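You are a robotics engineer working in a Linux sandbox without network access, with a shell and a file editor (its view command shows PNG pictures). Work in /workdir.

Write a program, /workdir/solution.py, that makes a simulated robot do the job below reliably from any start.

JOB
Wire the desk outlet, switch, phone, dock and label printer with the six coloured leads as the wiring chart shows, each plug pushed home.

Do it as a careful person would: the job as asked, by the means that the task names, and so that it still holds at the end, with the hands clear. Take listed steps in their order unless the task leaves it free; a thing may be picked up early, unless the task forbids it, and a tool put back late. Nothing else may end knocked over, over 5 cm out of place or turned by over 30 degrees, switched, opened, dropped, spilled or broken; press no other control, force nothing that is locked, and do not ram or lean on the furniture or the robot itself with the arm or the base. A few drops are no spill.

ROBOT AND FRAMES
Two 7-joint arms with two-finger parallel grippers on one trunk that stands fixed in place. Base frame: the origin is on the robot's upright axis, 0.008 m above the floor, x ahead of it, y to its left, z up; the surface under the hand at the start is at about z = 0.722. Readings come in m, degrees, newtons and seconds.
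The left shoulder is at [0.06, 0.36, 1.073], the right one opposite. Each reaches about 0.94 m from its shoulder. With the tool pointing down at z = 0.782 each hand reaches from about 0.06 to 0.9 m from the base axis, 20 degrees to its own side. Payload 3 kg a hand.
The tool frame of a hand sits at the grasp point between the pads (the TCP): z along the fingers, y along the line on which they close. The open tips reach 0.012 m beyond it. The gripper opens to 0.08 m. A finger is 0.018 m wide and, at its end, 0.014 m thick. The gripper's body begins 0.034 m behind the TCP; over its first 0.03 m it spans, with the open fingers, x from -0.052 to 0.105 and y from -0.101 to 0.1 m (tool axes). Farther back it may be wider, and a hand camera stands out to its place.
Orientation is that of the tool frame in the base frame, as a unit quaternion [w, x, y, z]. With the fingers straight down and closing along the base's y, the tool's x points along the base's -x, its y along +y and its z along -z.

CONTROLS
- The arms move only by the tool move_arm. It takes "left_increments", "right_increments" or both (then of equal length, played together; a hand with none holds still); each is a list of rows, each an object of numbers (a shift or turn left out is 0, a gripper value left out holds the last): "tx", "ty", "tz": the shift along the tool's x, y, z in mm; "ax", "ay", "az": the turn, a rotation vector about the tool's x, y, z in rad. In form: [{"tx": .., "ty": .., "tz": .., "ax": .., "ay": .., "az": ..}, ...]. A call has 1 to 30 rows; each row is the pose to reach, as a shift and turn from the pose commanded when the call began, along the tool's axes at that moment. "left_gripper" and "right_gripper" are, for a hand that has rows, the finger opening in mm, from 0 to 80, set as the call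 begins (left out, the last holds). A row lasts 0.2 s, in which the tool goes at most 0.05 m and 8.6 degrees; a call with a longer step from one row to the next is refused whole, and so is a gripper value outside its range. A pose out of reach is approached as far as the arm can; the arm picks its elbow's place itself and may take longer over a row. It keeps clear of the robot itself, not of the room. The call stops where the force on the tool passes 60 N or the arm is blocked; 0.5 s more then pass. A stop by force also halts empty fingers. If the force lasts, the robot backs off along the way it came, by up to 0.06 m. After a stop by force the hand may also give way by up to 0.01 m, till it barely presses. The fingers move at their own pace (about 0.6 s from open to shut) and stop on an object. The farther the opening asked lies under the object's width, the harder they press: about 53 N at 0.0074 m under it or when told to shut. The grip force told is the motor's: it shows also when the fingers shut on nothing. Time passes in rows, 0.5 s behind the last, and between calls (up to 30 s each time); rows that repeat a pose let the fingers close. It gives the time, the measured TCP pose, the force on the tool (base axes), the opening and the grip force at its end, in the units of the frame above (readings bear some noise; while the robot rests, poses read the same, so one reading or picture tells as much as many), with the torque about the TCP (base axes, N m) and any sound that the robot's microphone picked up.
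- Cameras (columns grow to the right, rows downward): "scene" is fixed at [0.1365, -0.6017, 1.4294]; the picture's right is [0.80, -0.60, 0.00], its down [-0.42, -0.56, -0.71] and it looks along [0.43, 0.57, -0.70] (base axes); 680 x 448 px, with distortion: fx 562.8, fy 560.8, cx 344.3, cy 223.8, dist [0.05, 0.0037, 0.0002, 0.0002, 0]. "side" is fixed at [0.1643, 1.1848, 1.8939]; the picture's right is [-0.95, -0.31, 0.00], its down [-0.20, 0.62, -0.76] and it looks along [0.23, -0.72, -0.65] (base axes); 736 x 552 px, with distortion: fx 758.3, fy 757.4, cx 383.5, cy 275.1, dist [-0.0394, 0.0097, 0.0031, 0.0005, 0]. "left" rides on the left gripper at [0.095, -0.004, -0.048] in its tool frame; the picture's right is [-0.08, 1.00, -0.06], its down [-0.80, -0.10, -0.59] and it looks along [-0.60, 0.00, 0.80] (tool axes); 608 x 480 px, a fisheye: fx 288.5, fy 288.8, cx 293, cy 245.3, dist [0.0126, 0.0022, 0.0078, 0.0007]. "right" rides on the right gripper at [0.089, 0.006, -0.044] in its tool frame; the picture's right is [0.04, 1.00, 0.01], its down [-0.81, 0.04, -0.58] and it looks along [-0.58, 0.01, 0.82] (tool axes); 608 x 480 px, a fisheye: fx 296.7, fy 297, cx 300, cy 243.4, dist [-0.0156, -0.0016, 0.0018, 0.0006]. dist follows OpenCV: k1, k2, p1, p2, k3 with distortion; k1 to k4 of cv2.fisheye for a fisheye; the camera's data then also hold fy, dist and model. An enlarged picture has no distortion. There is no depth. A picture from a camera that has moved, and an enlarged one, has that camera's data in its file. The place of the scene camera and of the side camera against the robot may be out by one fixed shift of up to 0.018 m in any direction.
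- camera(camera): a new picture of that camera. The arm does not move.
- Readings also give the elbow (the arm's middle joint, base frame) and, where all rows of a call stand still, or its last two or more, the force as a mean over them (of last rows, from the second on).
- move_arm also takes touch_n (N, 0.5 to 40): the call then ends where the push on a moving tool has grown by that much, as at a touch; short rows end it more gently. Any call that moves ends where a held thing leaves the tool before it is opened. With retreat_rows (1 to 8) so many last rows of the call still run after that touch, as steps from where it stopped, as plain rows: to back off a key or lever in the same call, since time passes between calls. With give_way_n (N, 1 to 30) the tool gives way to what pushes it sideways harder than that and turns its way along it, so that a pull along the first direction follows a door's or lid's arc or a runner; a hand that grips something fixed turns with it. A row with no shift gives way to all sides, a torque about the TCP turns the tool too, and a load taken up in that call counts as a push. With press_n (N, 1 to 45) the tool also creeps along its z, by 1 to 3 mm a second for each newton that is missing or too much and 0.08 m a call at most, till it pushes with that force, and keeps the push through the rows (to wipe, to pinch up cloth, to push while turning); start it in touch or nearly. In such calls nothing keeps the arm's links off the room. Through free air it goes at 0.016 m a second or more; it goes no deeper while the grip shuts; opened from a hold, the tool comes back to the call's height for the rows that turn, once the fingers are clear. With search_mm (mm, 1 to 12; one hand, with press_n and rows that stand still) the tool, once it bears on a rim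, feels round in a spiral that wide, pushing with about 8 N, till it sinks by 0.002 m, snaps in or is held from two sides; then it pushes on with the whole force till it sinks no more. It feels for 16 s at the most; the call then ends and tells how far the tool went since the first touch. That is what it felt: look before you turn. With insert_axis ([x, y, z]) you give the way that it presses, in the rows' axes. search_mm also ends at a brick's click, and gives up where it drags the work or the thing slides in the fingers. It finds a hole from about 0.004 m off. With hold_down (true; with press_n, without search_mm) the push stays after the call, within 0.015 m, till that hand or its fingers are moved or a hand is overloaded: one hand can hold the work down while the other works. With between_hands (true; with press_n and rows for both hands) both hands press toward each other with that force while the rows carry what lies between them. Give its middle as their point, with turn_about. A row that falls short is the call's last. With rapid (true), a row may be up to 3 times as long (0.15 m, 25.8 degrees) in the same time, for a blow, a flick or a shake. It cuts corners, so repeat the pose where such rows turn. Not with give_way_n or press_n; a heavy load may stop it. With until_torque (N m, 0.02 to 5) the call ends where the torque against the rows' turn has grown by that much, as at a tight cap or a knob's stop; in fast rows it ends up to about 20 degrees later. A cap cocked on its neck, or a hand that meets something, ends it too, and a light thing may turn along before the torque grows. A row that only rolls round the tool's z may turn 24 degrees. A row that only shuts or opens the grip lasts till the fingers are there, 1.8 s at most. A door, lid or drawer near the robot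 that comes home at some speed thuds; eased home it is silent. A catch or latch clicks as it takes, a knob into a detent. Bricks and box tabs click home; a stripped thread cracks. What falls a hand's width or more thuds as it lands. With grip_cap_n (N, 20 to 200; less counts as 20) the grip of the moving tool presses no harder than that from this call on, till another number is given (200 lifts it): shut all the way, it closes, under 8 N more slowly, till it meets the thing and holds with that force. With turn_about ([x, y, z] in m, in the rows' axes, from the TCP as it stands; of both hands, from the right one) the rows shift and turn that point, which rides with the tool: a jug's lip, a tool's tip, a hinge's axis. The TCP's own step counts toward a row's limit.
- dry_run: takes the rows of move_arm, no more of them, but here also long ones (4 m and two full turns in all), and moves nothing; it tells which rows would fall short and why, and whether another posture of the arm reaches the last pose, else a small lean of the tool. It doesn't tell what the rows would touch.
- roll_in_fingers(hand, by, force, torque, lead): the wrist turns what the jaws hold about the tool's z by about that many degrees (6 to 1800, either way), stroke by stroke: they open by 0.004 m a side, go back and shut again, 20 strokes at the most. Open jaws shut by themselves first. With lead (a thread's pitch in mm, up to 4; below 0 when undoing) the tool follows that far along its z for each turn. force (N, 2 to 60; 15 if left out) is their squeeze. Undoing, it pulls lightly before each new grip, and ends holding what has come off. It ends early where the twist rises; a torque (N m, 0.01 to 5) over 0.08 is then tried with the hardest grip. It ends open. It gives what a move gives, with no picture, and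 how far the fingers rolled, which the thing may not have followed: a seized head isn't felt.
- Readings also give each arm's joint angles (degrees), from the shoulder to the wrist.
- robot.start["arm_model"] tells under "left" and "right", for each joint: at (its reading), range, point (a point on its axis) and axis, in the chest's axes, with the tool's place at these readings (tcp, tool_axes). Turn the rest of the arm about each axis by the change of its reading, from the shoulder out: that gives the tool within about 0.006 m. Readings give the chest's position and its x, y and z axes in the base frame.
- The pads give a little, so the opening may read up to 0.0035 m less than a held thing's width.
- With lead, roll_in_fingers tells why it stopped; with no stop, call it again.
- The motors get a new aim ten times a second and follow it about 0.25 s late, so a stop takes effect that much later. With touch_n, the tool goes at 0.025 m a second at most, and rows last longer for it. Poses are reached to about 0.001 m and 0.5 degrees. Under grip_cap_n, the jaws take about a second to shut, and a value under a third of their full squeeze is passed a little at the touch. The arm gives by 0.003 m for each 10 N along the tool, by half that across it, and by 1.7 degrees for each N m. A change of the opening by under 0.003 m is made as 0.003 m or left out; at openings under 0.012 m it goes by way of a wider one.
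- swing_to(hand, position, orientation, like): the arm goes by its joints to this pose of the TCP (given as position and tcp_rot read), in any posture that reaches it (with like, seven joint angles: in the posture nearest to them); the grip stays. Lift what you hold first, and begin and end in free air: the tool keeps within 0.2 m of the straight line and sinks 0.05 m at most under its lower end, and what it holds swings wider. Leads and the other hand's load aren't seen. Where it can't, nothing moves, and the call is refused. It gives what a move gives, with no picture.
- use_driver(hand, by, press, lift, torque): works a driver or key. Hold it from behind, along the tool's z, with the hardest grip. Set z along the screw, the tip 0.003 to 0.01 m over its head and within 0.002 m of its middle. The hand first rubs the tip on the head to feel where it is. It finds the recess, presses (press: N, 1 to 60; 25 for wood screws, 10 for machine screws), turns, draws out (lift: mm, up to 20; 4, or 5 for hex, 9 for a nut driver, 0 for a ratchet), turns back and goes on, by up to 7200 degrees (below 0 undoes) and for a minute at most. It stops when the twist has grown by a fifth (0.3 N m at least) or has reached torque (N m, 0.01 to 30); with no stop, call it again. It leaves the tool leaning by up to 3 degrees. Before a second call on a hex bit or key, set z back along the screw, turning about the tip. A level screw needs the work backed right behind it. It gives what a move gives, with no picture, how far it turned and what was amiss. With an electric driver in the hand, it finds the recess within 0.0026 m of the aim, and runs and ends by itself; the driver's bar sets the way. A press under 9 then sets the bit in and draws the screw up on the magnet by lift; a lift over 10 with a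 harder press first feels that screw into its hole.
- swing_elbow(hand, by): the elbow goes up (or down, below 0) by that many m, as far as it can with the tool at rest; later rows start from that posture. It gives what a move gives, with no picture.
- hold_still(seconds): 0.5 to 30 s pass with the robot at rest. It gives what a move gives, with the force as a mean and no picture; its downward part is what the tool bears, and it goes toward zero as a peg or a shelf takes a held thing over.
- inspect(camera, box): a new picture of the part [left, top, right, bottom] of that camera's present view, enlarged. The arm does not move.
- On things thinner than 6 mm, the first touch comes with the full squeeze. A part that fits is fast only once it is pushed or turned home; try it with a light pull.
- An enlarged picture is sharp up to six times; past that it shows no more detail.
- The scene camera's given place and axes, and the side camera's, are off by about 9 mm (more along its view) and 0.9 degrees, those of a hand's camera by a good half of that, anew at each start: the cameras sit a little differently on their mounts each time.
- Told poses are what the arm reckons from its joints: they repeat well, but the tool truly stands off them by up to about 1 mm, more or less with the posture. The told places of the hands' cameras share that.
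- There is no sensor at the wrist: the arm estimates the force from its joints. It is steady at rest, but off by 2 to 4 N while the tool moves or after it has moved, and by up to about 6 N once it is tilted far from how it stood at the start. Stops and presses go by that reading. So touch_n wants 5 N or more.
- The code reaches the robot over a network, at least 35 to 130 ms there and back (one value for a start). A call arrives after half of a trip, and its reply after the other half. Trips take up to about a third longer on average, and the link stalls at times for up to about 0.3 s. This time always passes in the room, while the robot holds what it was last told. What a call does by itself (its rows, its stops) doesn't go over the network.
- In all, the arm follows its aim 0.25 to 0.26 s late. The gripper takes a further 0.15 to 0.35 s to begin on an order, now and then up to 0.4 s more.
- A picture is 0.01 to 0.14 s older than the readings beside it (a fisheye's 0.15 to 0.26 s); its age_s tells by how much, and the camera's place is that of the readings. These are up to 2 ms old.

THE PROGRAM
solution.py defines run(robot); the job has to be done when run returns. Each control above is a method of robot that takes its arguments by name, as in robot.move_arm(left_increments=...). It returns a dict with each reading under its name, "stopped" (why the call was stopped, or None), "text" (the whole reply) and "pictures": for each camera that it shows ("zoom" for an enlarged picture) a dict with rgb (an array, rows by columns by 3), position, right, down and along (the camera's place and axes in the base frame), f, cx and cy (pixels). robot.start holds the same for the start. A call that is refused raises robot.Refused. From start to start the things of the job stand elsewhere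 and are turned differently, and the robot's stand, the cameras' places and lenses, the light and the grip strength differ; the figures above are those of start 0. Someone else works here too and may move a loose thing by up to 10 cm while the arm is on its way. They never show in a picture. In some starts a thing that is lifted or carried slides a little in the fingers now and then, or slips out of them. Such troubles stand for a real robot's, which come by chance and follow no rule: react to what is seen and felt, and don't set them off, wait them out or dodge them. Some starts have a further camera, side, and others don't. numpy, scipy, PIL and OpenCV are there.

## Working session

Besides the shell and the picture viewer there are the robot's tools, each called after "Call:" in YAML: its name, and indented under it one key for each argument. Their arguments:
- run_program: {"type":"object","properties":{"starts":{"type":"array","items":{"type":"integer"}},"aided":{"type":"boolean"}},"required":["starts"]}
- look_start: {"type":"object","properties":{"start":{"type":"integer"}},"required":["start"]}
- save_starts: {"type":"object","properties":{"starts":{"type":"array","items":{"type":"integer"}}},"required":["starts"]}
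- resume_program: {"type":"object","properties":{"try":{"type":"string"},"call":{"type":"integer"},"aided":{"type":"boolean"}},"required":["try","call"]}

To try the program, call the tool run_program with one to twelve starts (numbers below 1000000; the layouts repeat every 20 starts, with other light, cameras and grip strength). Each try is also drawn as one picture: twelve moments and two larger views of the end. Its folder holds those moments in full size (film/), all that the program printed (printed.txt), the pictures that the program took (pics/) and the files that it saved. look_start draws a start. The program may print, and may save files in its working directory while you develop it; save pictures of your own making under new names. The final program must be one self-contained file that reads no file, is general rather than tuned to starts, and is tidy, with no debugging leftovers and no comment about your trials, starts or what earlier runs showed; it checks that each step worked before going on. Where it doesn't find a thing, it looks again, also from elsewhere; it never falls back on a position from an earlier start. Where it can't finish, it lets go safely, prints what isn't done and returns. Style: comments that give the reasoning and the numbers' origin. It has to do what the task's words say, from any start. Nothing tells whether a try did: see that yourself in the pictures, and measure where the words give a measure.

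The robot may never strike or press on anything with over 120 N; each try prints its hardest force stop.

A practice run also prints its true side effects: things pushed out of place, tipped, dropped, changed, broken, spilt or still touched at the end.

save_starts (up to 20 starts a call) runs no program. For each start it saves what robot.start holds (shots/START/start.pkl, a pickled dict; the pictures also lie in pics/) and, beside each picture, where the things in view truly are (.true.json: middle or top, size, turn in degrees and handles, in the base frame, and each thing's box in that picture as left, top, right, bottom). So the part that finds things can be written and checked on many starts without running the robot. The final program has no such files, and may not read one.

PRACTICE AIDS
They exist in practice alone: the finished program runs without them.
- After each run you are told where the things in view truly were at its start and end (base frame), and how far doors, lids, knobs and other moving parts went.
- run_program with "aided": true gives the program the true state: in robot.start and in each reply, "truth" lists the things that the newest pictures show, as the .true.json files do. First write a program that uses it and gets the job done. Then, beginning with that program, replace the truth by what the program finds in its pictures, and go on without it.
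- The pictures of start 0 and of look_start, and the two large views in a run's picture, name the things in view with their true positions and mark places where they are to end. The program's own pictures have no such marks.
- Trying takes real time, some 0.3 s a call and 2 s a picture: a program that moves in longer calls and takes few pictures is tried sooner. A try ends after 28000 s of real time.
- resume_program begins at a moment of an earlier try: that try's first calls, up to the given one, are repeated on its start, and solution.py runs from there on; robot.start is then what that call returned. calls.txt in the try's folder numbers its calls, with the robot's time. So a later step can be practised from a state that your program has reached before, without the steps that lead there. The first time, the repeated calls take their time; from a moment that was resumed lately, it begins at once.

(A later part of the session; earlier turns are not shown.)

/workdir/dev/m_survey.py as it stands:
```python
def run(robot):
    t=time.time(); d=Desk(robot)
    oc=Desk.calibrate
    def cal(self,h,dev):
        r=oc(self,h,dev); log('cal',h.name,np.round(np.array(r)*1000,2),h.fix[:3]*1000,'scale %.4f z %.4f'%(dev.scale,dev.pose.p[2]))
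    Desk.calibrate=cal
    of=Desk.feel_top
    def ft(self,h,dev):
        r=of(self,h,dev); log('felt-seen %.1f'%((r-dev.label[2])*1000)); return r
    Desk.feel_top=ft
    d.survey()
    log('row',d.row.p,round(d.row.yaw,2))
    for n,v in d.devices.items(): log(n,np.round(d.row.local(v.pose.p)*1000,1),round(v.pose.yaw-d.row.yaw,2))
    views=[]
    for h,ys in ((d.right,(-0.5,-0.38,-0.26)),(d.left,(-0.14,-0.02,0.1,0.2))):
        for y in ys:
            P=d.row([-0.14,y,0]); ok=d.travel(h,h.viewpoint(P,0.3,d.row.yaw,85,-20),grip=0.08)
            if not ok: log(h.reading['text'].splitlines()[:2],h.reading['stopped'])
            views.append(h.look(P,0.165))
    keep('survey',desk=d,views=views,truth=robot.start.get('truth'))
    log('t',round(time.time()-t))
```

```bash
cd /workdir && cat src/d_plugs.py src/g_grasp.py
```

```text
# ------------------------------------------------------------------ the plugs

# In mm at scale 1, from calibrated close views: width, height and corner radius of the body, and
# length, width and height of the nose. A plug's frame lies in the middle of its
# body, x toward the nose and z up.
Shape = namedtuple("Shape", "width height corner nose nose_width nose_height")
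SHAPES = {"net": Shape(15.4, 13.4, 1.3, 12.5, 11.7, 8.1), "usb": Shape(17.0, 10.0, 1.3, 9.0, 12.0, 4.5),
          "power": Shape(12.4, 11.6, 3.0, 9.0, 5.5, 5.5), "audio": Shape(11.4, 10.4, 3.0, 13.3, 3.5, 3.5)}
BODY, BOOT, CORD = 26.6, 8.6, 4.0


def ramp(values, zero, one):
    return np.clip((values - zero) / (one - zero), 0, 1)


@lru_cache(maxsize=8)
def likeness(view, pixel):
    """For each lead's colour, a map from 0 to 1 of how much a picture looks like it."""
    rgb = blur(view.rgb.astype(np.float32), 0.8) + 4
    light = rgb.mean(2)
    # Most of any picture is desk or hand, both grey: the median tint is the camera's cast.
    rgb /= np.median((rgb / light[..., None])[::4, ::4].reshape(-1, 3), 0)
    hue, saturation = hue_and_saturation(rgb)
    vivid = ramp(saturation, 0.22, 0.45)
    maps = {colour: vivid * ramp(abs(wrap(hue - middle)), 36, 24) for colour, middle in HUES.items()}
    # Black and white are judged against the desk round about, as the arms cast wide shadows.
    small = cv2.resize(light, None, fx=pixel / (2 * MM), fy=pixel / (2 * MM), interpolation=cv2.INTER_AREA)
    desk = cv2.resize(cv2.medianBlur(np.clip(small, 0, 255).astype(np.uint8), 23).astype(np.float32), light.shape[::-1])
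    maps["black"] = (1 - vivid) * ramp(light / desk, 0.7, 0.5)
    maps["white"] = (1 - vivid) * ramp(light / desk, 1.02, 1.12)
    # A white cord may be no lighter than the desk, but it is lighter than its own shaded flanks.
    disk = cv2.getStructuringElement(cv2.MORPH_ELLIPSE, (int(6 * MM / pixel) | 1,) * 2)
    maps["white cord"] = (1 - vivid) * ramp(light / cv2.morphologyEx(light, cv2.MORPH_OPEN, disk), 1.04, 1.1)
    maps["black cord"] = (1 - vivid) * ramp(light / desk, 0.55, 0.4)
    return maps


def rounded_pixel(view, point):
    """A pixel's size in steps of 1.4, so that the maps made for one point serve for others."""
    return 2 ** (round(2 * np.log2(view.pixel_at(point))) / 2)


def likeness_at(view, point):
    return likeness(view, rounded_pixel(view, point))


def plug_kernels(shape, pixel):
    """Filters for a plug seen from above, by heading: body and boot alike, their flanks and the nose not."""
    reach = int(34 / pixel)
    v, u = np.mgrid[-reach:reach + 1, -reach:reach + 1] * pixel
    for angle in range(-180, 180, 6):
        x, y = np.tensordot(turn("z", -angle)[:2, :2], [-v, -u], 1)
        side, behind = abs(y) - shape.width / 2, -x - BODY / 2
        zones = ((1.0, (abs(x) < BODY / 2 - 1) & (side < -1)),
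                 (0.5, (behind > 0) & (behind < BOOT + 5) & (abs(y) < CORD / 2)),
                 (-0.6, (abs(x) < BODY / 2) & (side > 2) & (side < 6)),
                 (-0.5, (behind > 3) & (behind < BOOT + 5) & (abs(y) > 4.5) & (abs(y) < 9)),
                 (-0.6, (x > BODY / 2 + 2) & (x < BODY / 2 + 9) & (abs(y) < 3)))
        yield angle, sum(weight * zone / zone.sum() for weight, zone in zones).astype(np.float32) / 1.5


def spot_plugs(view, sheet, colour, scale):
    """Likely plugs of a colour on a level sheet, as (score, pose), the best first."""
    seen = view.flatten(sheet, likeness_at(view, sheet.centre)[colour], cv2.BORDER_CONSTANT)
    angles, kernels = zip(*plug_kernels(SHAPES[LEADS[colour]], sheet.pixel / MM / scale))
    scores = np.array([cv2.filter2D(seen, -1, kernel) for kernel in kernels])
    best = scores.max(0) * view.shows(sheet.points(), 20 * MM / view.pixel_at(sheet.centre))
    peaks = (best > 0.42) & (best == cv2.dilate(best, np.ones((int(19 * MM / sheet.pixel),) * 2)))
    found = [(best[v, u], Pose(sheet.point((u, v)), turn("z", heading(-sheet.axes[1]) + angles[scores[:, v, u].argmax()])))
             for v, u in zip(*np.nonzero(peaks))]
    return sorted(found, key=lambda plug: -plug[0])


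def rounded_box(size, radius):
    """Points on the corners of a box with round edges."""
    steps = np.array([step for step in itertools.product(range(5), repeat=3) if sum(step) == 4], float)
    corner = np.array(size) / 2 - radius + radius * unit(steps)
    return np.concatenate([corner * signs for signs in itertools.product((-1, 1), repeat=3)])


@lru_cache(maxsize=None)
def plug_parts(colour, scale):
    """Points whose convex hulls are a plug's body, nose, boot and the first bit of its cord."""
    shape, angles = SHAPES[LEADS[colour]], np.radians(np.arange(0, 360, 20))

    def section(x, width, height):
        if width == height:
            return np.c_[np.full(len(angles), x), np.cos(angles) * width / 2, np.sin(angles) * width / 2]
        return np.array([[x, y * width / 2, z * height / 2] for y in (-1, 1) for z in (-1, 1)])

    tip, size = BODY / 2 + shape.nose, np.array([shape.nose_width, shape.nose_height])
    # The last 2 mm of a nose taper; the boot is a cone from 7.3 to 5.2 mm across.
    parts = ([rounded_box((BODY, shape.width, shape.height), shape.corner)],
             [section(BODY / 2, *size), section(tip - 2, *size), section(tip, *(size - 1.8))],
             [section(-BODY / 2, 7.3, 7.3), section(-BODY / 2 - BOOT, 5.2, 5.2)],
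             [section(-BODY / 2 - BOOT, CORD, CORD), section(-BODY / 2 - BOOT - 20, 2 * CORD, 2 * CORD) - 2 * UP])
    return [np.concatenate(part) * scale * MM for part in parts]


def inside_hull(points, corners):
    """How far, in pixels, points lie inside the convex hull of the corners."""
    lines = ConvexHull(corners).equations
    return -(points @ lines[:, :2].T + lines[:, 2]).max(1)


def outline(view, parts, pose, spacing, fingers=()):
    """Points along the plug's outline in a view, in its own frame; outward normals; which are on the nose."""
    eye, pixel = pose.local(view.pose.p), view.pixel_at(pose.p)
    pictured, found = [view.project(pose(part)) for part in parts], []
    for index, covers in enumerate(((2, 3), (0,), (0, 3))):
        ring = ConvexHull(pictured[index]).vertices
        ring = np.r_[ring, ring[0]]
        way = np.r_[0, np.cumsum(norm(np.diff(pictured[index][ring], axis=0)))] * pixel
        stations = np.arange(0, way[-1], spacing)
        points = np.array([np.interp(stations, way, values) for values in parts[index][ring].T]).T
        along = np.diff(parts[index][ring], axis=0)[np.searchsorted(way, stations, "right") - 1]
        uv, shows = view.project(pose(points)), np.ones(len(points), bool)
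        for other in covers:
            shows &= inside_hull(uv, pictured[other]) * pixel < -0.3 * MM
        for finger in fingers:
            beyond = points[:, 0] > pose.local(finger)[:, 0].mean() - 7 * MM
            shows &= ~beyond | (inside_hull(uv, view.project(finger)) * pixel < -MM)
        found.append(np.c_[points, unit(np.cross(along, points - eye)), np.full(len(points), index == 1)][shows])
    found = np.concatenate(found)
    return found[:, :3], found[:, 3:6], found[:, 6] > 0


def edge_evidence(view, colour, points, normals, metal, band, reach):
    """From 0 to 1, how much the picture looks like the plug's rim at steps of band / 2 along the normals."""
    image = edge_layers(view, colour, rounded_pixel(view, points[0]), band)
    along = unit(np.cross(normals, points - view.pose.p))
    lines = points[:, None] + normals[:, None] * np.arange(-reach - 4, reach + 5)[:, None] * band / 2
    strip = np.mean([cv2.remap(image, view.project(lines + along[:, None] * k * 0.4 * MM).astype(np.float32), None,
                               cv2.INTER_LINEAR, borderMode=cv2.BORDER_REPLICATE) for k in (-1, 0, 1)], 0)
    step = norm(strip[:, 3:-5, :3] - strip[:, 5:-3, :3])
    # Weak and strong edges count nearly alike, down to the level of the grain.
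    edge = step / (ndimage.maximum_filter1d(step, 7) + 0.04)
    inner, outer = strip[:, :-8, 3], strip[:, 8:, 3]
    alike = np.where(metal[:, None], 1 - inner, (1 + inner - outer) / 2 * (0.5 + 0.5 * inner))
    # White and black differ so little from desk and fingers that mostly their edges have to tell.
    by_colour = 0.9 if colour in HUES else 0.5
    return edge * (1 - by_colour + by_colour * alike)


@lru_cache(maxsize=12)
def edge_layers(view, colour, pixel, band):
    layers = blur(np.dstack([view.rgb.astype(np.float32), likeness(view, pixel)[colour]]), max(0.4 * band / pixel, 0.5))
    layers[..., :3] = np.log(layers[..., :3] + 12)
    return layers


def fit_plug(views, colour, scale, guess, spread, floor=-np.inf, bands=(2.4, 1.5, 1.0, 0.7), fingers=()):
    """The pose whose outline lies best on the edges in the views, and how well, from 0 to 1.

    A cloud of poses round the guess (spread: mm and degrees along its axes) is drawn again and
    again round its best members, while the edges are sought in ever narrower bands (mm)."""
    parts, dice, pose = plug_parts(colour, scale), np.random.default_rng(0), guess
    spread = np.r_[np.array(spread[:3]) * MM, np.radians(spread[3:])]
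    reach, half = 12, parts[0].max(0)
    for band in np.array(bands) * MM:
        tables, slopes = [], []
        for view in views:
            points, normals, metal = outline(view, parts, pose, 2 * bands[-1] * MM, fingers)
            tables.append(edge_evidence(view, colour, pose(points), normals @ pose.R.T, metal, band, reach))
            slopes.append(np.c_[normals, np.cross(points, normals)] / (band / 2))
        table, slopes, so_far = np.concatenate(tables).astype(np.float32), np.concatenate(slopes), guess.twist_to(pose)

        def match(twists):
            columns = (twists @ slopes.T + reach).astype(np.float32)
            return cv2.remap(table, columns, np.indices(columns.shape, np.float32)[1], cv2.INTER_LINEAR).mean(1)

        middle, root = np.zeros(6), np.diag(spread * np.sqrt(band / MM / bands[0]))
        for _ in range(8):
            twists = middle + dice.standard_normal((500, 6)) @ root.T
            upward = pose.R[2] + np.cross(pose.R[2], twists[:, 3:])
            sunk = floor - (pose(twists[:, :3])[:, 2] - abs(upward) @ half)
            merit = match(twists) - 0.03 * np.maximum(sunk / MM - 1.5, 0) - 0.004 * norm((so_far + twists) / spread) ** 2
            best = twists[np.argsort(merit)[-30:]]
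            root = np.linalg.cholesky(0.8 * (best - middle).T @ (best - middle) / len(best) + 0.2 * root @ root.T)
            middle = best.mean(0)
        pose = pose.nudged(middle)
    return float(match(middle[None])[0]), pose


Plug = namedtuple("Plug", "colour score pose")
# Real plugs fit with 0.67 and more, bends of cord and clutter with 0.56 at most.
GOOD_FIT = 0.62


def find_plugs(views, sheet, colours, scale, floor):
    """The plugs that the first view shows on a sheet near the desk, fitted in all the views."""
    plugs, eye = [], views[0].pose.p
    for colour in colours:
        for likely, guess in spot_plugs(views[0], sheet, colour, scale)[:4]:
            if likely < 0.6:
                break
            fits = []
            for height in (7 * MM, 18 * MM, 29 * MM):
                place = eye + (guess.p - eye) * (floor + height - eye[2]) / (guess.p[2] - eye[2])
                fits.append(fit_plug([view for view in views if view.shows(place, 20)], colour, scale,
                                     Pose(place, guess.R), (3, 3, 5, 25, 10, 10), floor))
                if fits[-1][0] > 0.72:
                    break
            score, pose = max(fits, key=lambda fit: fit[0])
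            if score > GOOD_FIT and all(norm(pose.p - other.pose.p) > 9 * MM for other in plugs):
                plugs.append(Plug(colour, score, pose))
    return plugs


def box_points(low, high, spacing):
    axes = [np.linspace(a, b, int((b - a) / spacing) + 2) for a, b in zip(low, high)]
    return np.stack(np.meshgrid(*axes), -1).reshape(-1, 3)


def plug_points(plug, scale, margin=0.0):
    """Points that fill a plug's body, and others that fill its nose."""
    shape = SHAPES[LEADS[plug.colour]]
    body, nose = np.array([BODY, shape.width, shape.height]) / 2 + margin, np.array(shape[3:6]) / 2 + margin
    return [plug.pose((box_points(-half, half, 2.0) + [middle, 0, 0]) * scale * MM)
            for half, middle in ((body, 0), (nose, (BODY + shape.nose) / 2))]


def carve_cords(views, sheet, plugs, scale, floor):
    """By colour, the points over a sheet where every view shows a cord or a plug hiding it."""
    hidden = {}
    for view, colour in itertools.product(views, LEADS):
        hidden[view, colour] = np.zeros(view.rgb.shape[:2], np.uint8)
        for part in (part for plug in plugs if plug.colour == colour for part in plug_points(plug, scale, 1.2)):
            cv2.fillConvexPoly(hidden[view, colour], cv2.convexHull(view.project(part).astype(np.int32)), 1)
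    grid = np.concatenate([sheet.points() + UP * (floor + height * MM - sheet.centre[2]) for height in range(2, 50, 2)])
    seen, possible = dict.fromkeys(LEADS, 0), dict.fromkeys(LEADS, True)
    for view in views:
        maps, uv = likeness_at(view, sheet.centre), view.project(grid).astype(np.float32)
        covered = {colour: cv2.remap(hidden[view, colour], uv, None, cv2.INTER_NEAREST) > 0 for colour in LEADS}
        unknown = np.any(list(covered.values()), 0) | ~view.shows(grid)
        for colour in LEADS:
            alike = cv2.remap(maps.get(colour + " cord", maps[colour]), uv, None, cv2.INTER_LINEAR) > 0.8
            seen[colour] = seen[colour] + (alike & ~covered[colour])
            possible[colour] = possible[colour] & (alike | unknown)
    return {colour: grid[possible[colour] & (seen[colour] >= 2)] for colour in LEADS}


# ------------------------------------------------------------------ choosing a grasp

class Boxes:
    """A set of boxes, each given by a frame and its (x, x, y, y, z, z) bounds in mm."""

    def __init__(self, framed_bounds):
        frames, bounds = zip(*framed_bounds)
        bounds = np.reshape(bounds, (-1, 3, 2)) * MM
        self.middles = np.array([frame(middle) for frame, middle in zip(frames, bounds.mean(2))])
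        self.axes, self.halves = np.array([frame.R.T for frame in frames]), np.ptp(bounds, axis=2) / 2

    def gap_to(self, other):
        """The least gap between one of these and one of those, by separating axes; below 0 they overlap."""
        mine, theirs = np.broadcast_arrays(self.axes[:, None], other.axes[None])
        crossed = np.cross(mine[:, :, :, None], theirs[:, :, None]).reshape(*mine.shape[:2], 9, 3)
        lines = np.concatenate([mine, theirs, unit(crossed + 1e-6)], 2)
        apart = abs(np.einsum("ijkc,ijc->ijk", lines, self.middles[:, None] - other.middles))
        apart -= (abs(lines @ mine.swapaxes(2, 3)) * self.halves[:, None, None]).sum(3)
        apart -= (abs(lines @ theirs.swapaxes(2, 3)) * other.halves[:, None]).sum(3)
        return apart.max(2).min()

    def depth_of(self, points):
        """How deep each point lies in the boxes; below 0 outside."""
        local = np.einsum("iac,nic->nia", self.axes, points[:, None] - self.middles)
        return (self.halves - abs(local)).min(2).max(1)


FINGER_WIDTH, FINGER_THICKNESS = 18 * MM, 14 * MM
# Tool frame, mm, with 2 mm to spare: the gripper's body, the box on its far side, the camera, the wrist.
HAND_PARTS = ((-26, 26, -103, 103, -100, -32), (-54, -26, -32, 32, -85, -36), (76, 108, -24, 24, -85, -36),
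              (-52, 52, -52, 52, -250, -90))


def hand_boxes(pose, opening):
    """The hand at a pose; the fingers' tips have bevelled corners, and their roots are thicker."""
    pad = opening / 2 / MM
    fingers = [(-width, width, side * pad, side * (pad + thick), -34, end)
               for width, thick, end in ((6.5, 14, 12.5), (9.5, 15, 10), (11, 24, -10)) for side in (-1, 1)]
    return Boxes((pose, bounds) for bounds in (*HAND_PARTS, *fingers))


def intrusion(pose, opening, clutter):
    """How far, in mm, clutter reaches into the way of fingers that come down and shut."""
    x, y, z = pose.local(clutter).T
    depth = np.minimum.reduce([FINGER_WIDTH / 2 + MM - abs(x), opening / 2 + FINGER_THICKNESS - abs(y),
                               (TIPS - z) / 2])
    # The mean of the deepest dozen, so that a few stray points don't count.
    return np.sort(np.r_[depth[depth > 0], np.zeros(12)])[-12:].mean() / MM


Grasp = namedtuple("Grasp", "cost crowding pose opening held width")


def upright(plug):
    """The plug's pose with the roll nearest to level that its socket takes, and the width so gripped."""
    shape = SHAPES[LEADS[plug.colour]]
    rolls = (0, 90, 180, 270) if shape.nose_width == shape.nose_height else (0, 180)
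    roll = max(rolls, key=lambda angle: (plug.pose.R @ turn("x", angle))[2, 2])
    return plug.pose @ Pose(R=turn("x", roll)), shape.height if roll % 180 else shape.width


def plan_grasp(hand, plug, scale, seat, solids, clutter):
    """The best grasp of a plug with which the hand is clear both here and with the plug in its seat.

    Shutting fingers turn a plug into line with them, so they may stand somewhat askew to it."""
    pose, width = upright(plug)
    yaw, pitch, lying = Rotation.from_matrix(pose.R).as_euler("ZYX", degrees=True)
    width, top = width * scale * MM, SHAPES[LEADS[plug.colour]].height * scale / 2
    holds = []
    for lean, back, overlap in itertools.product((-10, 0, 8, 15, 22, 30, 40), (-1, 3, 6, 10), (12, 10, 8, 6, 4.5)):
        grip = Pose(np.array([-back, 0, top + TIPS / MM - overlap]) * MM, tool_axes(0, lean))
        if hand_boxes(seat @ grip, width + 8 * MM).gap_to(solids) > MM and hand.stretch(seat @ grip) < 0.7:
            cost = abs(lean - 8) / 20 + (back - 4) ** 2 / 40 + (12 - overlap) ** 2 / 25
            holds.append((cost + max(hand.stretch(seat @ grip) - 0.65, 0) * 40, grip))
    stances = [(abs(askew) / 15 + abs(roll - lying) / 15 + abs(roll) / 40 + (6 - room) / 6,
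                Pose(pose.p, turn("z", yaw + askew) @ turn("y", pitch) @ turn("x", roll)),
                width + (2 * room + abs(askew) / 3.5 + abs(roll - lying) / 6) * MM)
               for askew, roll, room in itertools.product((0, -15, 15, -30, 30), range(-40, 41, 10), (6, 4, 2.5))
               if abs(roll - lying) < 26]
    best = None
    for (cost, grip), (more, stance, opening) in sorted(itertools.product(holds, stances), key=lambda p: p[0][0] + p[1][0]):
        if best and cost + more >= best.cost:
            break
        tool = stance @ grip
        crowding = intrusion(tool, opening, clutter)
        total = cost + more + 1.5 * crowding
        if ((not best or total < best.cost) and hand.stretch(tool) < 0.71
                and hand_boxes(tool, opening).gap_to(solids) > 0.7 * MM):
            best = Grasp(total, crowding, tool, opening, grip.inverse(), width)
    return best


def fit_held(view, tool, opening, colour, scale, held, spread):
    """The score and the pose, in the tool's frame, of the plug between the fingers."""
    pads = [tool(box_points([-9, 0, -30], [9, 14, 12.5], 50) * [MM, side * MM, MM] + [0, side * opening / 2, 0])
            for side in (-1, 1)]
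    score, pose = fit_plug([view], colour, scale, tool @ held, spread, bands=(1.0, 0.6, 0.35, 0.2), fingers=pads)
    return score, tool.inverse() @ pose
```

```bash
cd /workdir && cat src/m_survey.py src/n_wiring.py
```

```text
# ------------------------------------------------------------------ getting to know the desk

class Desk:
    """The hands and what they have found out about the desk."""

    def __init__(self, robot):
        self.robot = robot
        reading = robot.hold_still(seconds=0.5)
        self.left, self.right = self.hands = [Hand(robot, name, reading) for name in ("left", "right")]
        self.devices = {name: Device(name) for name in MODELS}
        self.row, self.scale, self.wiring = None, 1.0, None

    @property
    def level(self):
        return self.row.p[2]

    def survey(self):
        self.find_switch()
        self.calibrate(self.left, self.devices["SWITCH"])
        self.take_row()
        self.read_wiring()
        for name in ("OUTLET", "PHONE"):
            self.locate(self.left, self.devices[name])
        self.calibrate(self.right, self.devices["DOCK"])
        self.locate(self.right, self.devices["PRINTER"])
        # The line through the outer screwed-down devices gives the row's direction to 0.1 degrees.
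        axes = turn("z", heading(self.devices["OUTLET"].pose.p - self.devices["DOCK"].pose.p) - 90)
        self.row = Pose(self.row.p, axes)
        self.scale = (self.devices["SWITCH"].scale + self.devices["DOCK"].scale) / 2
        for device in self.devices.values():
            device.scale = self.scale
            if not device.model.loose:
                device.pose = Pose(device.pose.p, axes)

    def take_row(self):
        """The screwed-down switch gives the frame of the row, in which the others are sought."""
        switch = self.devices["SWITCH"]
        self.row, self.scale = switch.pose, switch.scale
        for device in self.devices.values():
            device.scale = self.scale
            device.pose = Pose(self.row([0, device.model.place * MM, 0]), self.row.R)

    def find_switch(self):
        """The switch is the one large blue thing; its print confirms it."""
        switch = self.devices["SWITCH"]
        # The desk's height as the job states it; calibration measures it.
        sheet = Sheet.level([0.65, 0, 0.722 + switch.model.height * MM], 0, 1.4, 0.8, 3 * MM)
        for place in (None, (0.42, 0.2, 1.08), (0.35, 0.35, 1.05), (0.45, 0.13, 1.0)):
            for hand in self.hands:
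                if place:
                    hand.move(Pose(np.multiply(place, [1, hand.side, 1]), tool_axes(0)), rest=3)
                top = hand.glance().flatten(sheet, border=cv2.BORDER_CONSTANT) + 3
                hue, saturation = hue_and_saturation(top / np.median(top[top.sum(2) > 60], 0))
                blue = (abs(wrap(hue - HUES["blue"])) < 30) & (saturation > 0.3)
                _, place_on_sheet = peak_of(blur(blue.astype(np.float32), 8))
                spot = sheet.point(place_on_sheet)
                switch.pose = Pose(spot - [0.02, 0, switch.model.height * MM])
                if switch.search(hand.look(spot, 0.11), 0.05, 36, (0.94, 0.97, 1.0, 1.03, 1.06)):
                    return self.take_row()
        raise Stuck("the switch was not found")

    def park(self, hand):
        """Take a hand out of the other's way, back over the desk's front edge."""
        goal = Pose([0.36, 0.44 * hand.side, 1.0], tool_axes(0))
        if norm(hand.aim.p - goal.p) > 0.02:
            self.travel(hand, goal, alone=False)

    def travel(self, hand, goal, alone=True, rest=3, **options):
        """Move an empty hand by a way that passes over the devices."""
        if alone:
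            self.park(self.left if hand is self.right else self.right)
        # The printer's lid is 0.10 m high.
        height = self.level + 0.135
        way = [pose.shifted(UP * (height - pose.p[2])) for pose in (hand.aim, goal) if pose.p[2] < height - MM]
        return hand.move(*way, goal, rest=rest, **options)

    def spot(self, hand, device, scales=(1.0,)):
        """Find a device by its top, from one side after the other; gives the picture."""
        for yaw, elevation in ((0, 62), (25, 55), (-25, 55), (0, 45)):
            self.travel(hand, hand.viewpoint(device.label, 0.26, self.row.yaw + yaw, elevation, 0), grip=0.08)
            if device.search(hand.look(device.label, 0.17), 0.11, 45, scales):
                view = hand.look(device.label, 0.08)
                if device.search(view, 0.0, 3, scales):
                    return view
        raise Stuck(f"the {device.name.lower()} was not found")

    def locate(self, hand, device):
        device.fit([device.sight(self.spot(hand, device), device.top)], "xyt")

    def calibrate(self, hand, device):
        """The camera sits some 5 mm off its told place. Views of one fixed print, with the wrist
        turned about all three axes, give that error, and then the desk's height and the scale."""
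        scales = (0.94, 0.97, 1.0, 1.03, 1.06)
        self.spot(hand, device, scales)
        views = []
        for distance, yaw, elevation, lean, roll in (
                (0.25, 0, 60, 0, 0), (0.2, 60, 55, 0, 0), (0.22, 0, 55, 0, 24), (0.2, -60, 55, 0, 0),
                (0.22, 0, 55, 0, -24), (0.22, 0, 70, -18, 0), (0.2, 0, 38, 24, 0), (0.18, 28, 38, 8, 0),
                (0.18, -28, 38, 8, 0), (0.17, 0, 42, 0, 0)):
            hand.move(hand.viewpoint(device.label, distance, device.pose.yaw + yaw, elevation, lean, roll), rest=4)
            views.append(hand.look(device.at(8, 0, 45), 0.075))
        height = None
        for _ in range(2):
            views = [View(view.shot, hand.fix) for view in views]
            sightings = [device.sight(view, device.top) for view in views if device.search(view, 0.02, 3, scales)]
            if len(sightings) < 7:
                raise Stuck(f"the {hand.name} camera could not be calibrated")
            hand.fix, miss = fit_mount(sightings, height)
            device.fit([(View(view.shot, hand.fix), face, marks) for view, face, marks in sightings], "xyzts")
            height, scales = height or self.feel_top(hand, device), (1.0,)
        low = [View(view.shot, hand.fix) for view in views[-4:]]
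        misfit = device.fit([device.sight(view, face) for view in low for face in (device.top, device.front)], "xyzts")
        if max(miss, misfit) > MM:
            raise Stuck(f"the {hand.name} camera's calibration doesn't add up")
        return miss, misfit

    def feel_top(self, hand, device):
        """The height of a device's top, by a light touch of the shut fingers on its print."""
        on_top = Pose(device.label + TIPS * UP, tool_axes(device.pose.yaw))
        hand.move(on_top.shifted(0.05 * UP), on_top.shifted(9 * MM * UP), step=0.02, grip=0.004, rest=4)
        touched = not hand.move(on_top.shifted(-10 * MM * UP), step=MM, touch_n=7, loaded=True)
        height = hand.pose.p[2] - TIPS
        hand.move(on_top.shifted(0.05 * UP), rest=3)
        if not touched:
            raise Stuck(f"the {device.name.lower()} was not felt where it was seen")
        return height

    def read_wiring(self):
        axes = self.row.R @ turn("y", 25) @ [[0, 0, 1], [-1, 0, 0], [0, -1, 0]]
        plane = Pose(self.row([0.215, -0.155, 0.252]), axes)
        for hand, yaw, elevation in ((self.left, -10, 14), (self.left, 0, 22), (self.right, 10, 14)):
            self.travel(hand, hand.viewpoint(plane.p, 0.42, self.row.yaw + yaw, elevation, 30), grip=0.08)
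            self.wiring = read_chart(hand.look(plane.p, 0.31), plane)
            if self.wiring:
                return
        raise Stuck("the wiring chart could not be read")


# ------------------------------------------------------------------ the wiring

class Wirer(Desk):
    """Takes the plugs to their sockets, one after the other."""

    def __init__(self, robot):
        super().__init__(robot)
        self.home = set()

    def solids(self):
        """What the hand must not meet: desk, devices, and what stands on them or holds them."""
        boxes = [(self.row, (-600, 400, -1000, 700, -50, 0))]
        for device in self.devices.values():
            width, depth, height = np.array(device.model[:3]) * self.scale
            boxes.append((device.pose, (0, depth, -width / 2, width / 2, 0, height)))
            boxes.append((device.pose, np.array(EXTRAS.get(device.name, SCREW_TAB)) * self.scale))
        return Boxes(boxes)

    def seat(self, end):
        """The pose of a plug that is home in this (device, port)."""
        return self.devices[end[0]].socket(end[1]) @ Pose([-BODY / 2 * self.scale * MM, 0, 0])

    def nearer_hand(self, *points):
        axes = tool_axes(self.row.yaw, 8)
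        return min(self.hands, key=lambda hand: max(hand.stretch(Pose(point, axes)) for point in points))

    def view_from(self, hand, point, radius, distance, yaw, elevation):
        """A picture from as near this side and steepness as the arm reaches."""
        for flatter in range(0, 41, 5):
            pose = hand.viewpoint(point, distance, self.row.yaw + yaw, elevation - flatter * elevation / 80,
                                  min(72 - elevation, 5) + flatter)
            if hand.stretch(pose) < 0.69:
                break
        self.travel(hand, pose, grip=0.08)
        return hand.look(point, radius)

    # -------------------------------------------------------------- devices

    def measure(self, hand, device):
        """A device's pose as this hand sees it from close by, which is what its moves go by."""
        for _ in range(3):
            front = device.at(5, 0, 45)
            views = [self.view_from(hand, front, 0.085, 0.19, wrap(device.pose.yaw - self.row.yaw) + yaw, 48)
                     for yaw in (-22, 22)]
            if device.search(views[0], 0.02, 9):
                sightings = [device.sight(view, face) for view in views for face in (device.top, device.front)]
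                if all(marks for _, _, marks in sightings[::2]) and device.fit(sightings) < 0.6 * MM:
                    return
            device.pose = Pose([*device.pose.p[:2], self.level], device.pose.R)
            self.locate(hand, device)
        raise Stuck(f"the {device.name.lower()} could not be measured")

    def back_up(self, device):
        """The phone and the printer slide more easily than a plug goes in, so the rail behind them
        has to hold them: two fingers ease them square against it."""
        hand = self.nearer_hand(device.pose.p)
        self.measure(hand, device)
        for _ in range(4):
            before = device.pose
            fingers = Pose([-15 * MM, 0, device.model.height * self.scale * MM - 12 * MM], tool_axes(0, 15))
            x, y, _ = self.row.local(device.at(device.model.depth / 2, 0, 0))
            low, high = (self.row.local(self.devices[name].at(0, side * (MODELS[name].width + device.model.width + 8) / 2, 0))[1]
                         for name, side in ((("DOCK", 1), ("SWITCH", -1)) if device.name == "PHONE" else (("DOCK", -1.5), ("DOCK", -1))))
            square = self.row @ Pose([(RAIL - device.model.depth * self.scale + 8) * MM, np.clip(y, low, high), 0])
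            start = device.pose @ Pose([-8 * MM, 0, 0]) @ fingers
            self.travel(hand, start, grip=0.045 if device.name == "PRINTER" else 0.075)
            free = hand.move(device.pose @ fingers, square @ fingers, step=2.5 * MM, touch_n=18, loaded=True)
            trace("pushed", device.name, free, hand.force)
            device.pose = Pose([*(hand.pose @ fingers.inverse()).p[:2], before.p[2]], turn("z", heading(-hand.pose.ahead)))
            hand.move(hand.aim.shifted(-0.02 * device.pose.ahead), step=0.01)
            self.measure(hand, device)
            trace("backed", device.name, self.row.local(device.pose.p) / MM, wrap(device.pose.yaw - self.row.yaw))
            if not free and (abs(wrap(device.pose.yaw - self.row.yaw)) < 2 or norm(device.pose.p - before.p) < 1.5 * MM):
                return

    # -------------------------------------------------------------- finding

    def is_seated(self, plug):
        return any(norm(plug.pose.p - self.seat(end).p) < 9 * MM for end in self.wiring[plug.colour] if end in self.home)

    def scan(self, y, colours):
        """The loose plugs seen from above this place along the row."""
        middle = self.row([-0.125, y, 7 * MM])
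        hand = self.nearer_hand(middle)
        views = [self.view_from(hand, middle, 0.165, 0.3, yaw, elevation) for yaw, elevation in ((0, 84), (-30 * hand.side, 60))]
        plugs = find_plugs(views, Sheet.level(middle, self.row.yaw, 0.32, 0.36, 1.25 * MM), colours, self.scale, self.level)
        trace("scan", views=views, plugs=plugs, desk=self)
        return [plug for plug in plugs if not self.is_seated(plug) and self.solids().depth_of(plug.pose.p[None]) < 0]

    def study(self, hand, point):
        """All plugs and cords round a point, from three close views."""
        views = [self.view_from(hand, point, 0.08, 0.23, yaw, elevation) for yaw, elevation in ((-50, 54), (0, 84), (50, 54))]
        views.insert(0, views.pop(1))
        middle = np.r_[point[:2], self.level + 7 * MM]
        plugs = find_plugs(views, Sheet.level(middle, self.row.yaw, 0.19, 0.19, 1.25 * MM), LEADS, self.scale, self.level)
        cords = carve_cords(views, Sheet.level(middle, self.row.yaw, 0.13, 0.13, MM), plugs, self.scale, self.level)
        solids = self.solids()
        cords = {colour: points[solids.depth_of(points + 2 * MM * UP) < -3 * MM] for colour, points in cords.items()}
        trace("study", views=views, plugs=plugs, cords=cords, point=point, desk=self)
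        return plugs, cords

    # -------------------------------------------------------------- one plug

    def pick(self, hand, plug, grasp):
        """True if the plug is in the fingers and lifted."""
        over = grasp.pose @ Pose([0, 0, -0.04])
        self.travel(hand, over, grip=grasp.opening)
        view = hand.look(plug.pose.p, 0.04)
        score, pose = fit_plug([view], plug.colour, self.scale, plug.pose, (2, 2, 0.5, 2, 2, 4))
        moved = plug.pose.local(pose.p)
        trace("hover", score, moved / MM, views=[view], plugs=[plug._replace(pose=pose, score=score)], desk=self)
        if score < 0.55 or abs(moved[0]) > 4 * MM or abs(moved[1]) > 3 * MM:
            return False
        goal = grasp.pose.shifted(plug.pose.R[:, 1] * moved[1])
        if not hand.move(goal, step=4 * MM, rest=1, touch_n=9):
            short = hand.pose.local(goal.p)[2]
            trace("touched", short / MM, hand.force)
            if short > 4 * MM:
                hand.move(over, step=0.01)
                return False
            hand.move(hand.pose @ Pose([0, 0, -MM]))
        hand.move(rest=3, grip=0.0, loaded=True)
        trace("gripped", hand.opening / MM, grasp.width / MM, hand.force)
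        # The pads give by about 1 mm.
        if abs(hand.opening + MM - grasp.width) > 1.3 * MM:
            self.let_go(hand, grasp.opening)
            return False
        return True

    def let_go(self, hand, opening):
        hand.move(rest=3, grip=opening, loaded=True)
        hand.move(hand.aim @ Pose([0, 0, -0.04]), step=0.01)

    def in_hand(self, hand, colour, held, view):
        score, pose = fit_plug([view], colour, self.scale, hand.pose @ held, (2, 0.7, 1.5, 1, 5, 1), finest=0.25 * MM)
        seen = hand.pose.inverse() @ pose
        trace("held", round(score, 2), held.twist_to(seen) * [1000, 1000, 1000, 57.3, 57.3, 57.3], views=[view],
              plugs=[Plug(colour, score, pose)], desk=self, tool=hand.pose, held=held)
        return seen if score > 0.5 else None

    def carry(self, hand, grasp, goal):
        """Take the held plug over the other plugs and clear of the devices to a pose."""
        solids, start = self.solids(), hand.aim @ Pose([0, 0, -0.02])
        for height in self.level + np.arange(0.06, 0.14, 0.01):
            high = [pose.shifted(UP * max(height - pose.p[2], 0)) for pose in (start, goal)]
            twist = high[0].twist_to(high[1])
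            if all(hand_boxes(high[0].nudged(twist * part), 0.04).gap_to(solids) > 6 * MM for part in np.linspace(0, 1, 20)):
                break
        return hand.move(start, *high, goal, step=5 * MM, rest=3, touch_n=14)

    def insert(self, hand, colour, end, grasp):
        device, held = self.devices[end[0]], grasp.held
        nose = SHAPES[LEADS[colour]].nose * self.scale * MM
        seat = self.seat(end)

        def tool_at(gap, lift=0.0):
            return seat @ Pose([-gap, 0, lift]) @ held.inverse()

        # The camera is to look over the plug at the whole mouth.
        eye = held.local(hand.mount.p)
        slope = (eye[2] - 7 * MM) / (BODY / 2 * MM - eye[0])
        gap = nose + 22 * MM
        ok = self.carry(hand, grasp, tool_at(gap, min(slope * gap - 15 * MM, 0)))
        trace("carried", ok, hand.force, hand.opening / MM)
        for _ in range(3):
            view = hand.look(hand.pose(held([0.01, 0, 0.004])), 0.028)
            seen = self.in_hand(hand, colour, held, view)
            mouth = device.sight(view, device.front)[2].get(len(device.across) + end[1])
            if mouth is not None:
                socket = device.socket(end[1])
                eye, ray = socket.local(view.pose.p), view.rays(mouth) @ socket.R
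                off = eye - ray * eye[0] / ray[0]
                trace("mouth", off / MM)
                seat = self.seat(end) @ Pose(off)
            if seen is None:
                break
            change, held = held.twist_to(seen), seen
            if norm(change[3:]) < 0.06:
                break
            hand.move(tool_at(gap, min(slope * gap - 15 * MM, 0)), step=3 * MM, rest=3)

        def tip():
            return seat.local((hand.pose @ held)([BODY / 2 * MM + nose, 0, 0])) - [BODY / 2 * MM, 0, 0]

        trim = np.zeros(3)
        for gap in (nose + 9 * MM, nose + 5 * MM, nose + 2 * MM):
            hand.move(tool_at(gap).shifted(seat.R @ trim), step=2.5 * MM, rest=3)
            trace("tip", tip() / MM)
            trim -= 0.8 * tip() * [0, 1, 1]
        unloaded, snapped = hand.force, False
        for gap in np.arange(nose, -0.016, -2 * MM):
            hand.move(tool_at(gap).shifted(seat.R @ trim), step=MM, rest=2, loaded=True)
            force = (unloaded - hand.force) @ seat.R
            snapped |= "snap" in hand.heard
            trace("push", round(gap / MM, 1), (tip() - [nose, 0, 0]) / MM, force, hand.heard)
            if force[0] > (12 if tip()[0] < 3.5 * MM else 25 if snapped else 42):
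                break
        depth = tip()[0]
        hand.move(tool_at(nose - depth).shifted(seat.R @ trim), step=2 * MM, rest=2, loaded=True)
        if depth < nose - 2.5 * MM:
            hand.move(tool_at(nose + MM).shifted(seat.R @ trim), step=2 * MM, rest=2)
            hand.move(rest=5, press_n=25, search_mm=3, insert_axis=list(seat.ahead @ hand.aim.R), loaded=True)
            hand.aim, hand.aim_samples = hand.pose, 0
            trace("search", (tip() - [nose, 0, 0]) / MM, hand.reading["text"])
        view = hand.look(hand.pose(held([0.01, 0, 0.004])), 0.028)
        self.in_hand(hand, colour, held, view)
        done = tip()[0] > nose - 2.5 * MM
        self.let_go(hand, grasp.width + 8 * MM)
        return done

    def plug_in(self, rough, end):
        device = self.devices[end[0]]
        hand = self.nearer_hand(rough.pose.p, self.seat(end).p)
        self.measure(hand, device)
        plugs, cords = self.study(hand, rough.pose.p)
        mine = [plug for plug in plugs if plug.colour == rough.colour and not self.is_seated(plug)]
        if not mine:
            return False
        plug = min(mine, key=lambda plug: norm(plug.pose.p - rough.pose.p))
        clutter = np.concatenate([*cords.values(), *(part for other in plugs if other is not plug for part in plug_points(other, self.scale))])
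        x, y, z = plug.pose.local(clutter).T
        clutter = clutter[(np.hypot(y, z) > 6 * MM) & (np.hypot(x, y) < 0.05)]
        grasp = plan_grasp(hand, plug, self.scale, self.seat(end), self.solids(), clutter)
        trace("plan", plug.colour, end, hand.name, self.row.local(plug.pose.p) / MM, plug=plug, grasp=grasp, clutter=clutter, desk=self)
        if grasp and grasp.crowding < 3 and self.pick(hand, plug, grasp) and self.insert(hand, plug.colour, end, grasp):
            self.home.add(end)
            return True
        return False

    def wire(self, order=("black", "yellow", "blue", "green", "white", "red")):
        for name in ("PHONE", "PRINTER"):
            self.back_up(self.devices[name])
        for colour in order:
            y = {"black": 0.15, "yellow": 0.05, "green": -0.07, "blue": -0.19, "white": -0.32, "red": -0.45}[colour]
            for attempt in range(4):
                ends = [end for end in self.wiring[colour] if end not in self.home]
                if not ends:
                    break
                plugs = self.scan(y, [colour]) or self.scan(y + 0.2, [colour]) or self.scan(y - 0.2, [colour])
                plugs = sorted(sorted(plugs, key=lambda plug: -plug.score)[:len(ends)], key=lambda plug: -self.row.local(plug.pose.p)[1])
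                if not plugs:
                    break
                pairs = list(zip(plugs, ends))
                if np.mean([self.row.local(self.seat(end).p)[1] - self.row.local(plug.pose.p)[1] for plug, end in pairs]) < 0:
                    pairs.reverse()
                plug, end = pairs[attempt % len(pairs)]
                if self.plug_in(plug, end):
                    y = (self.row.local(pairs[-1][0].pose.p)[1] + self.row.local(self.seat(end).p)[1]) / 2
                trace("RESULT", colour, end, end in self.home)


def trace(*args, **kept):
    pass
```

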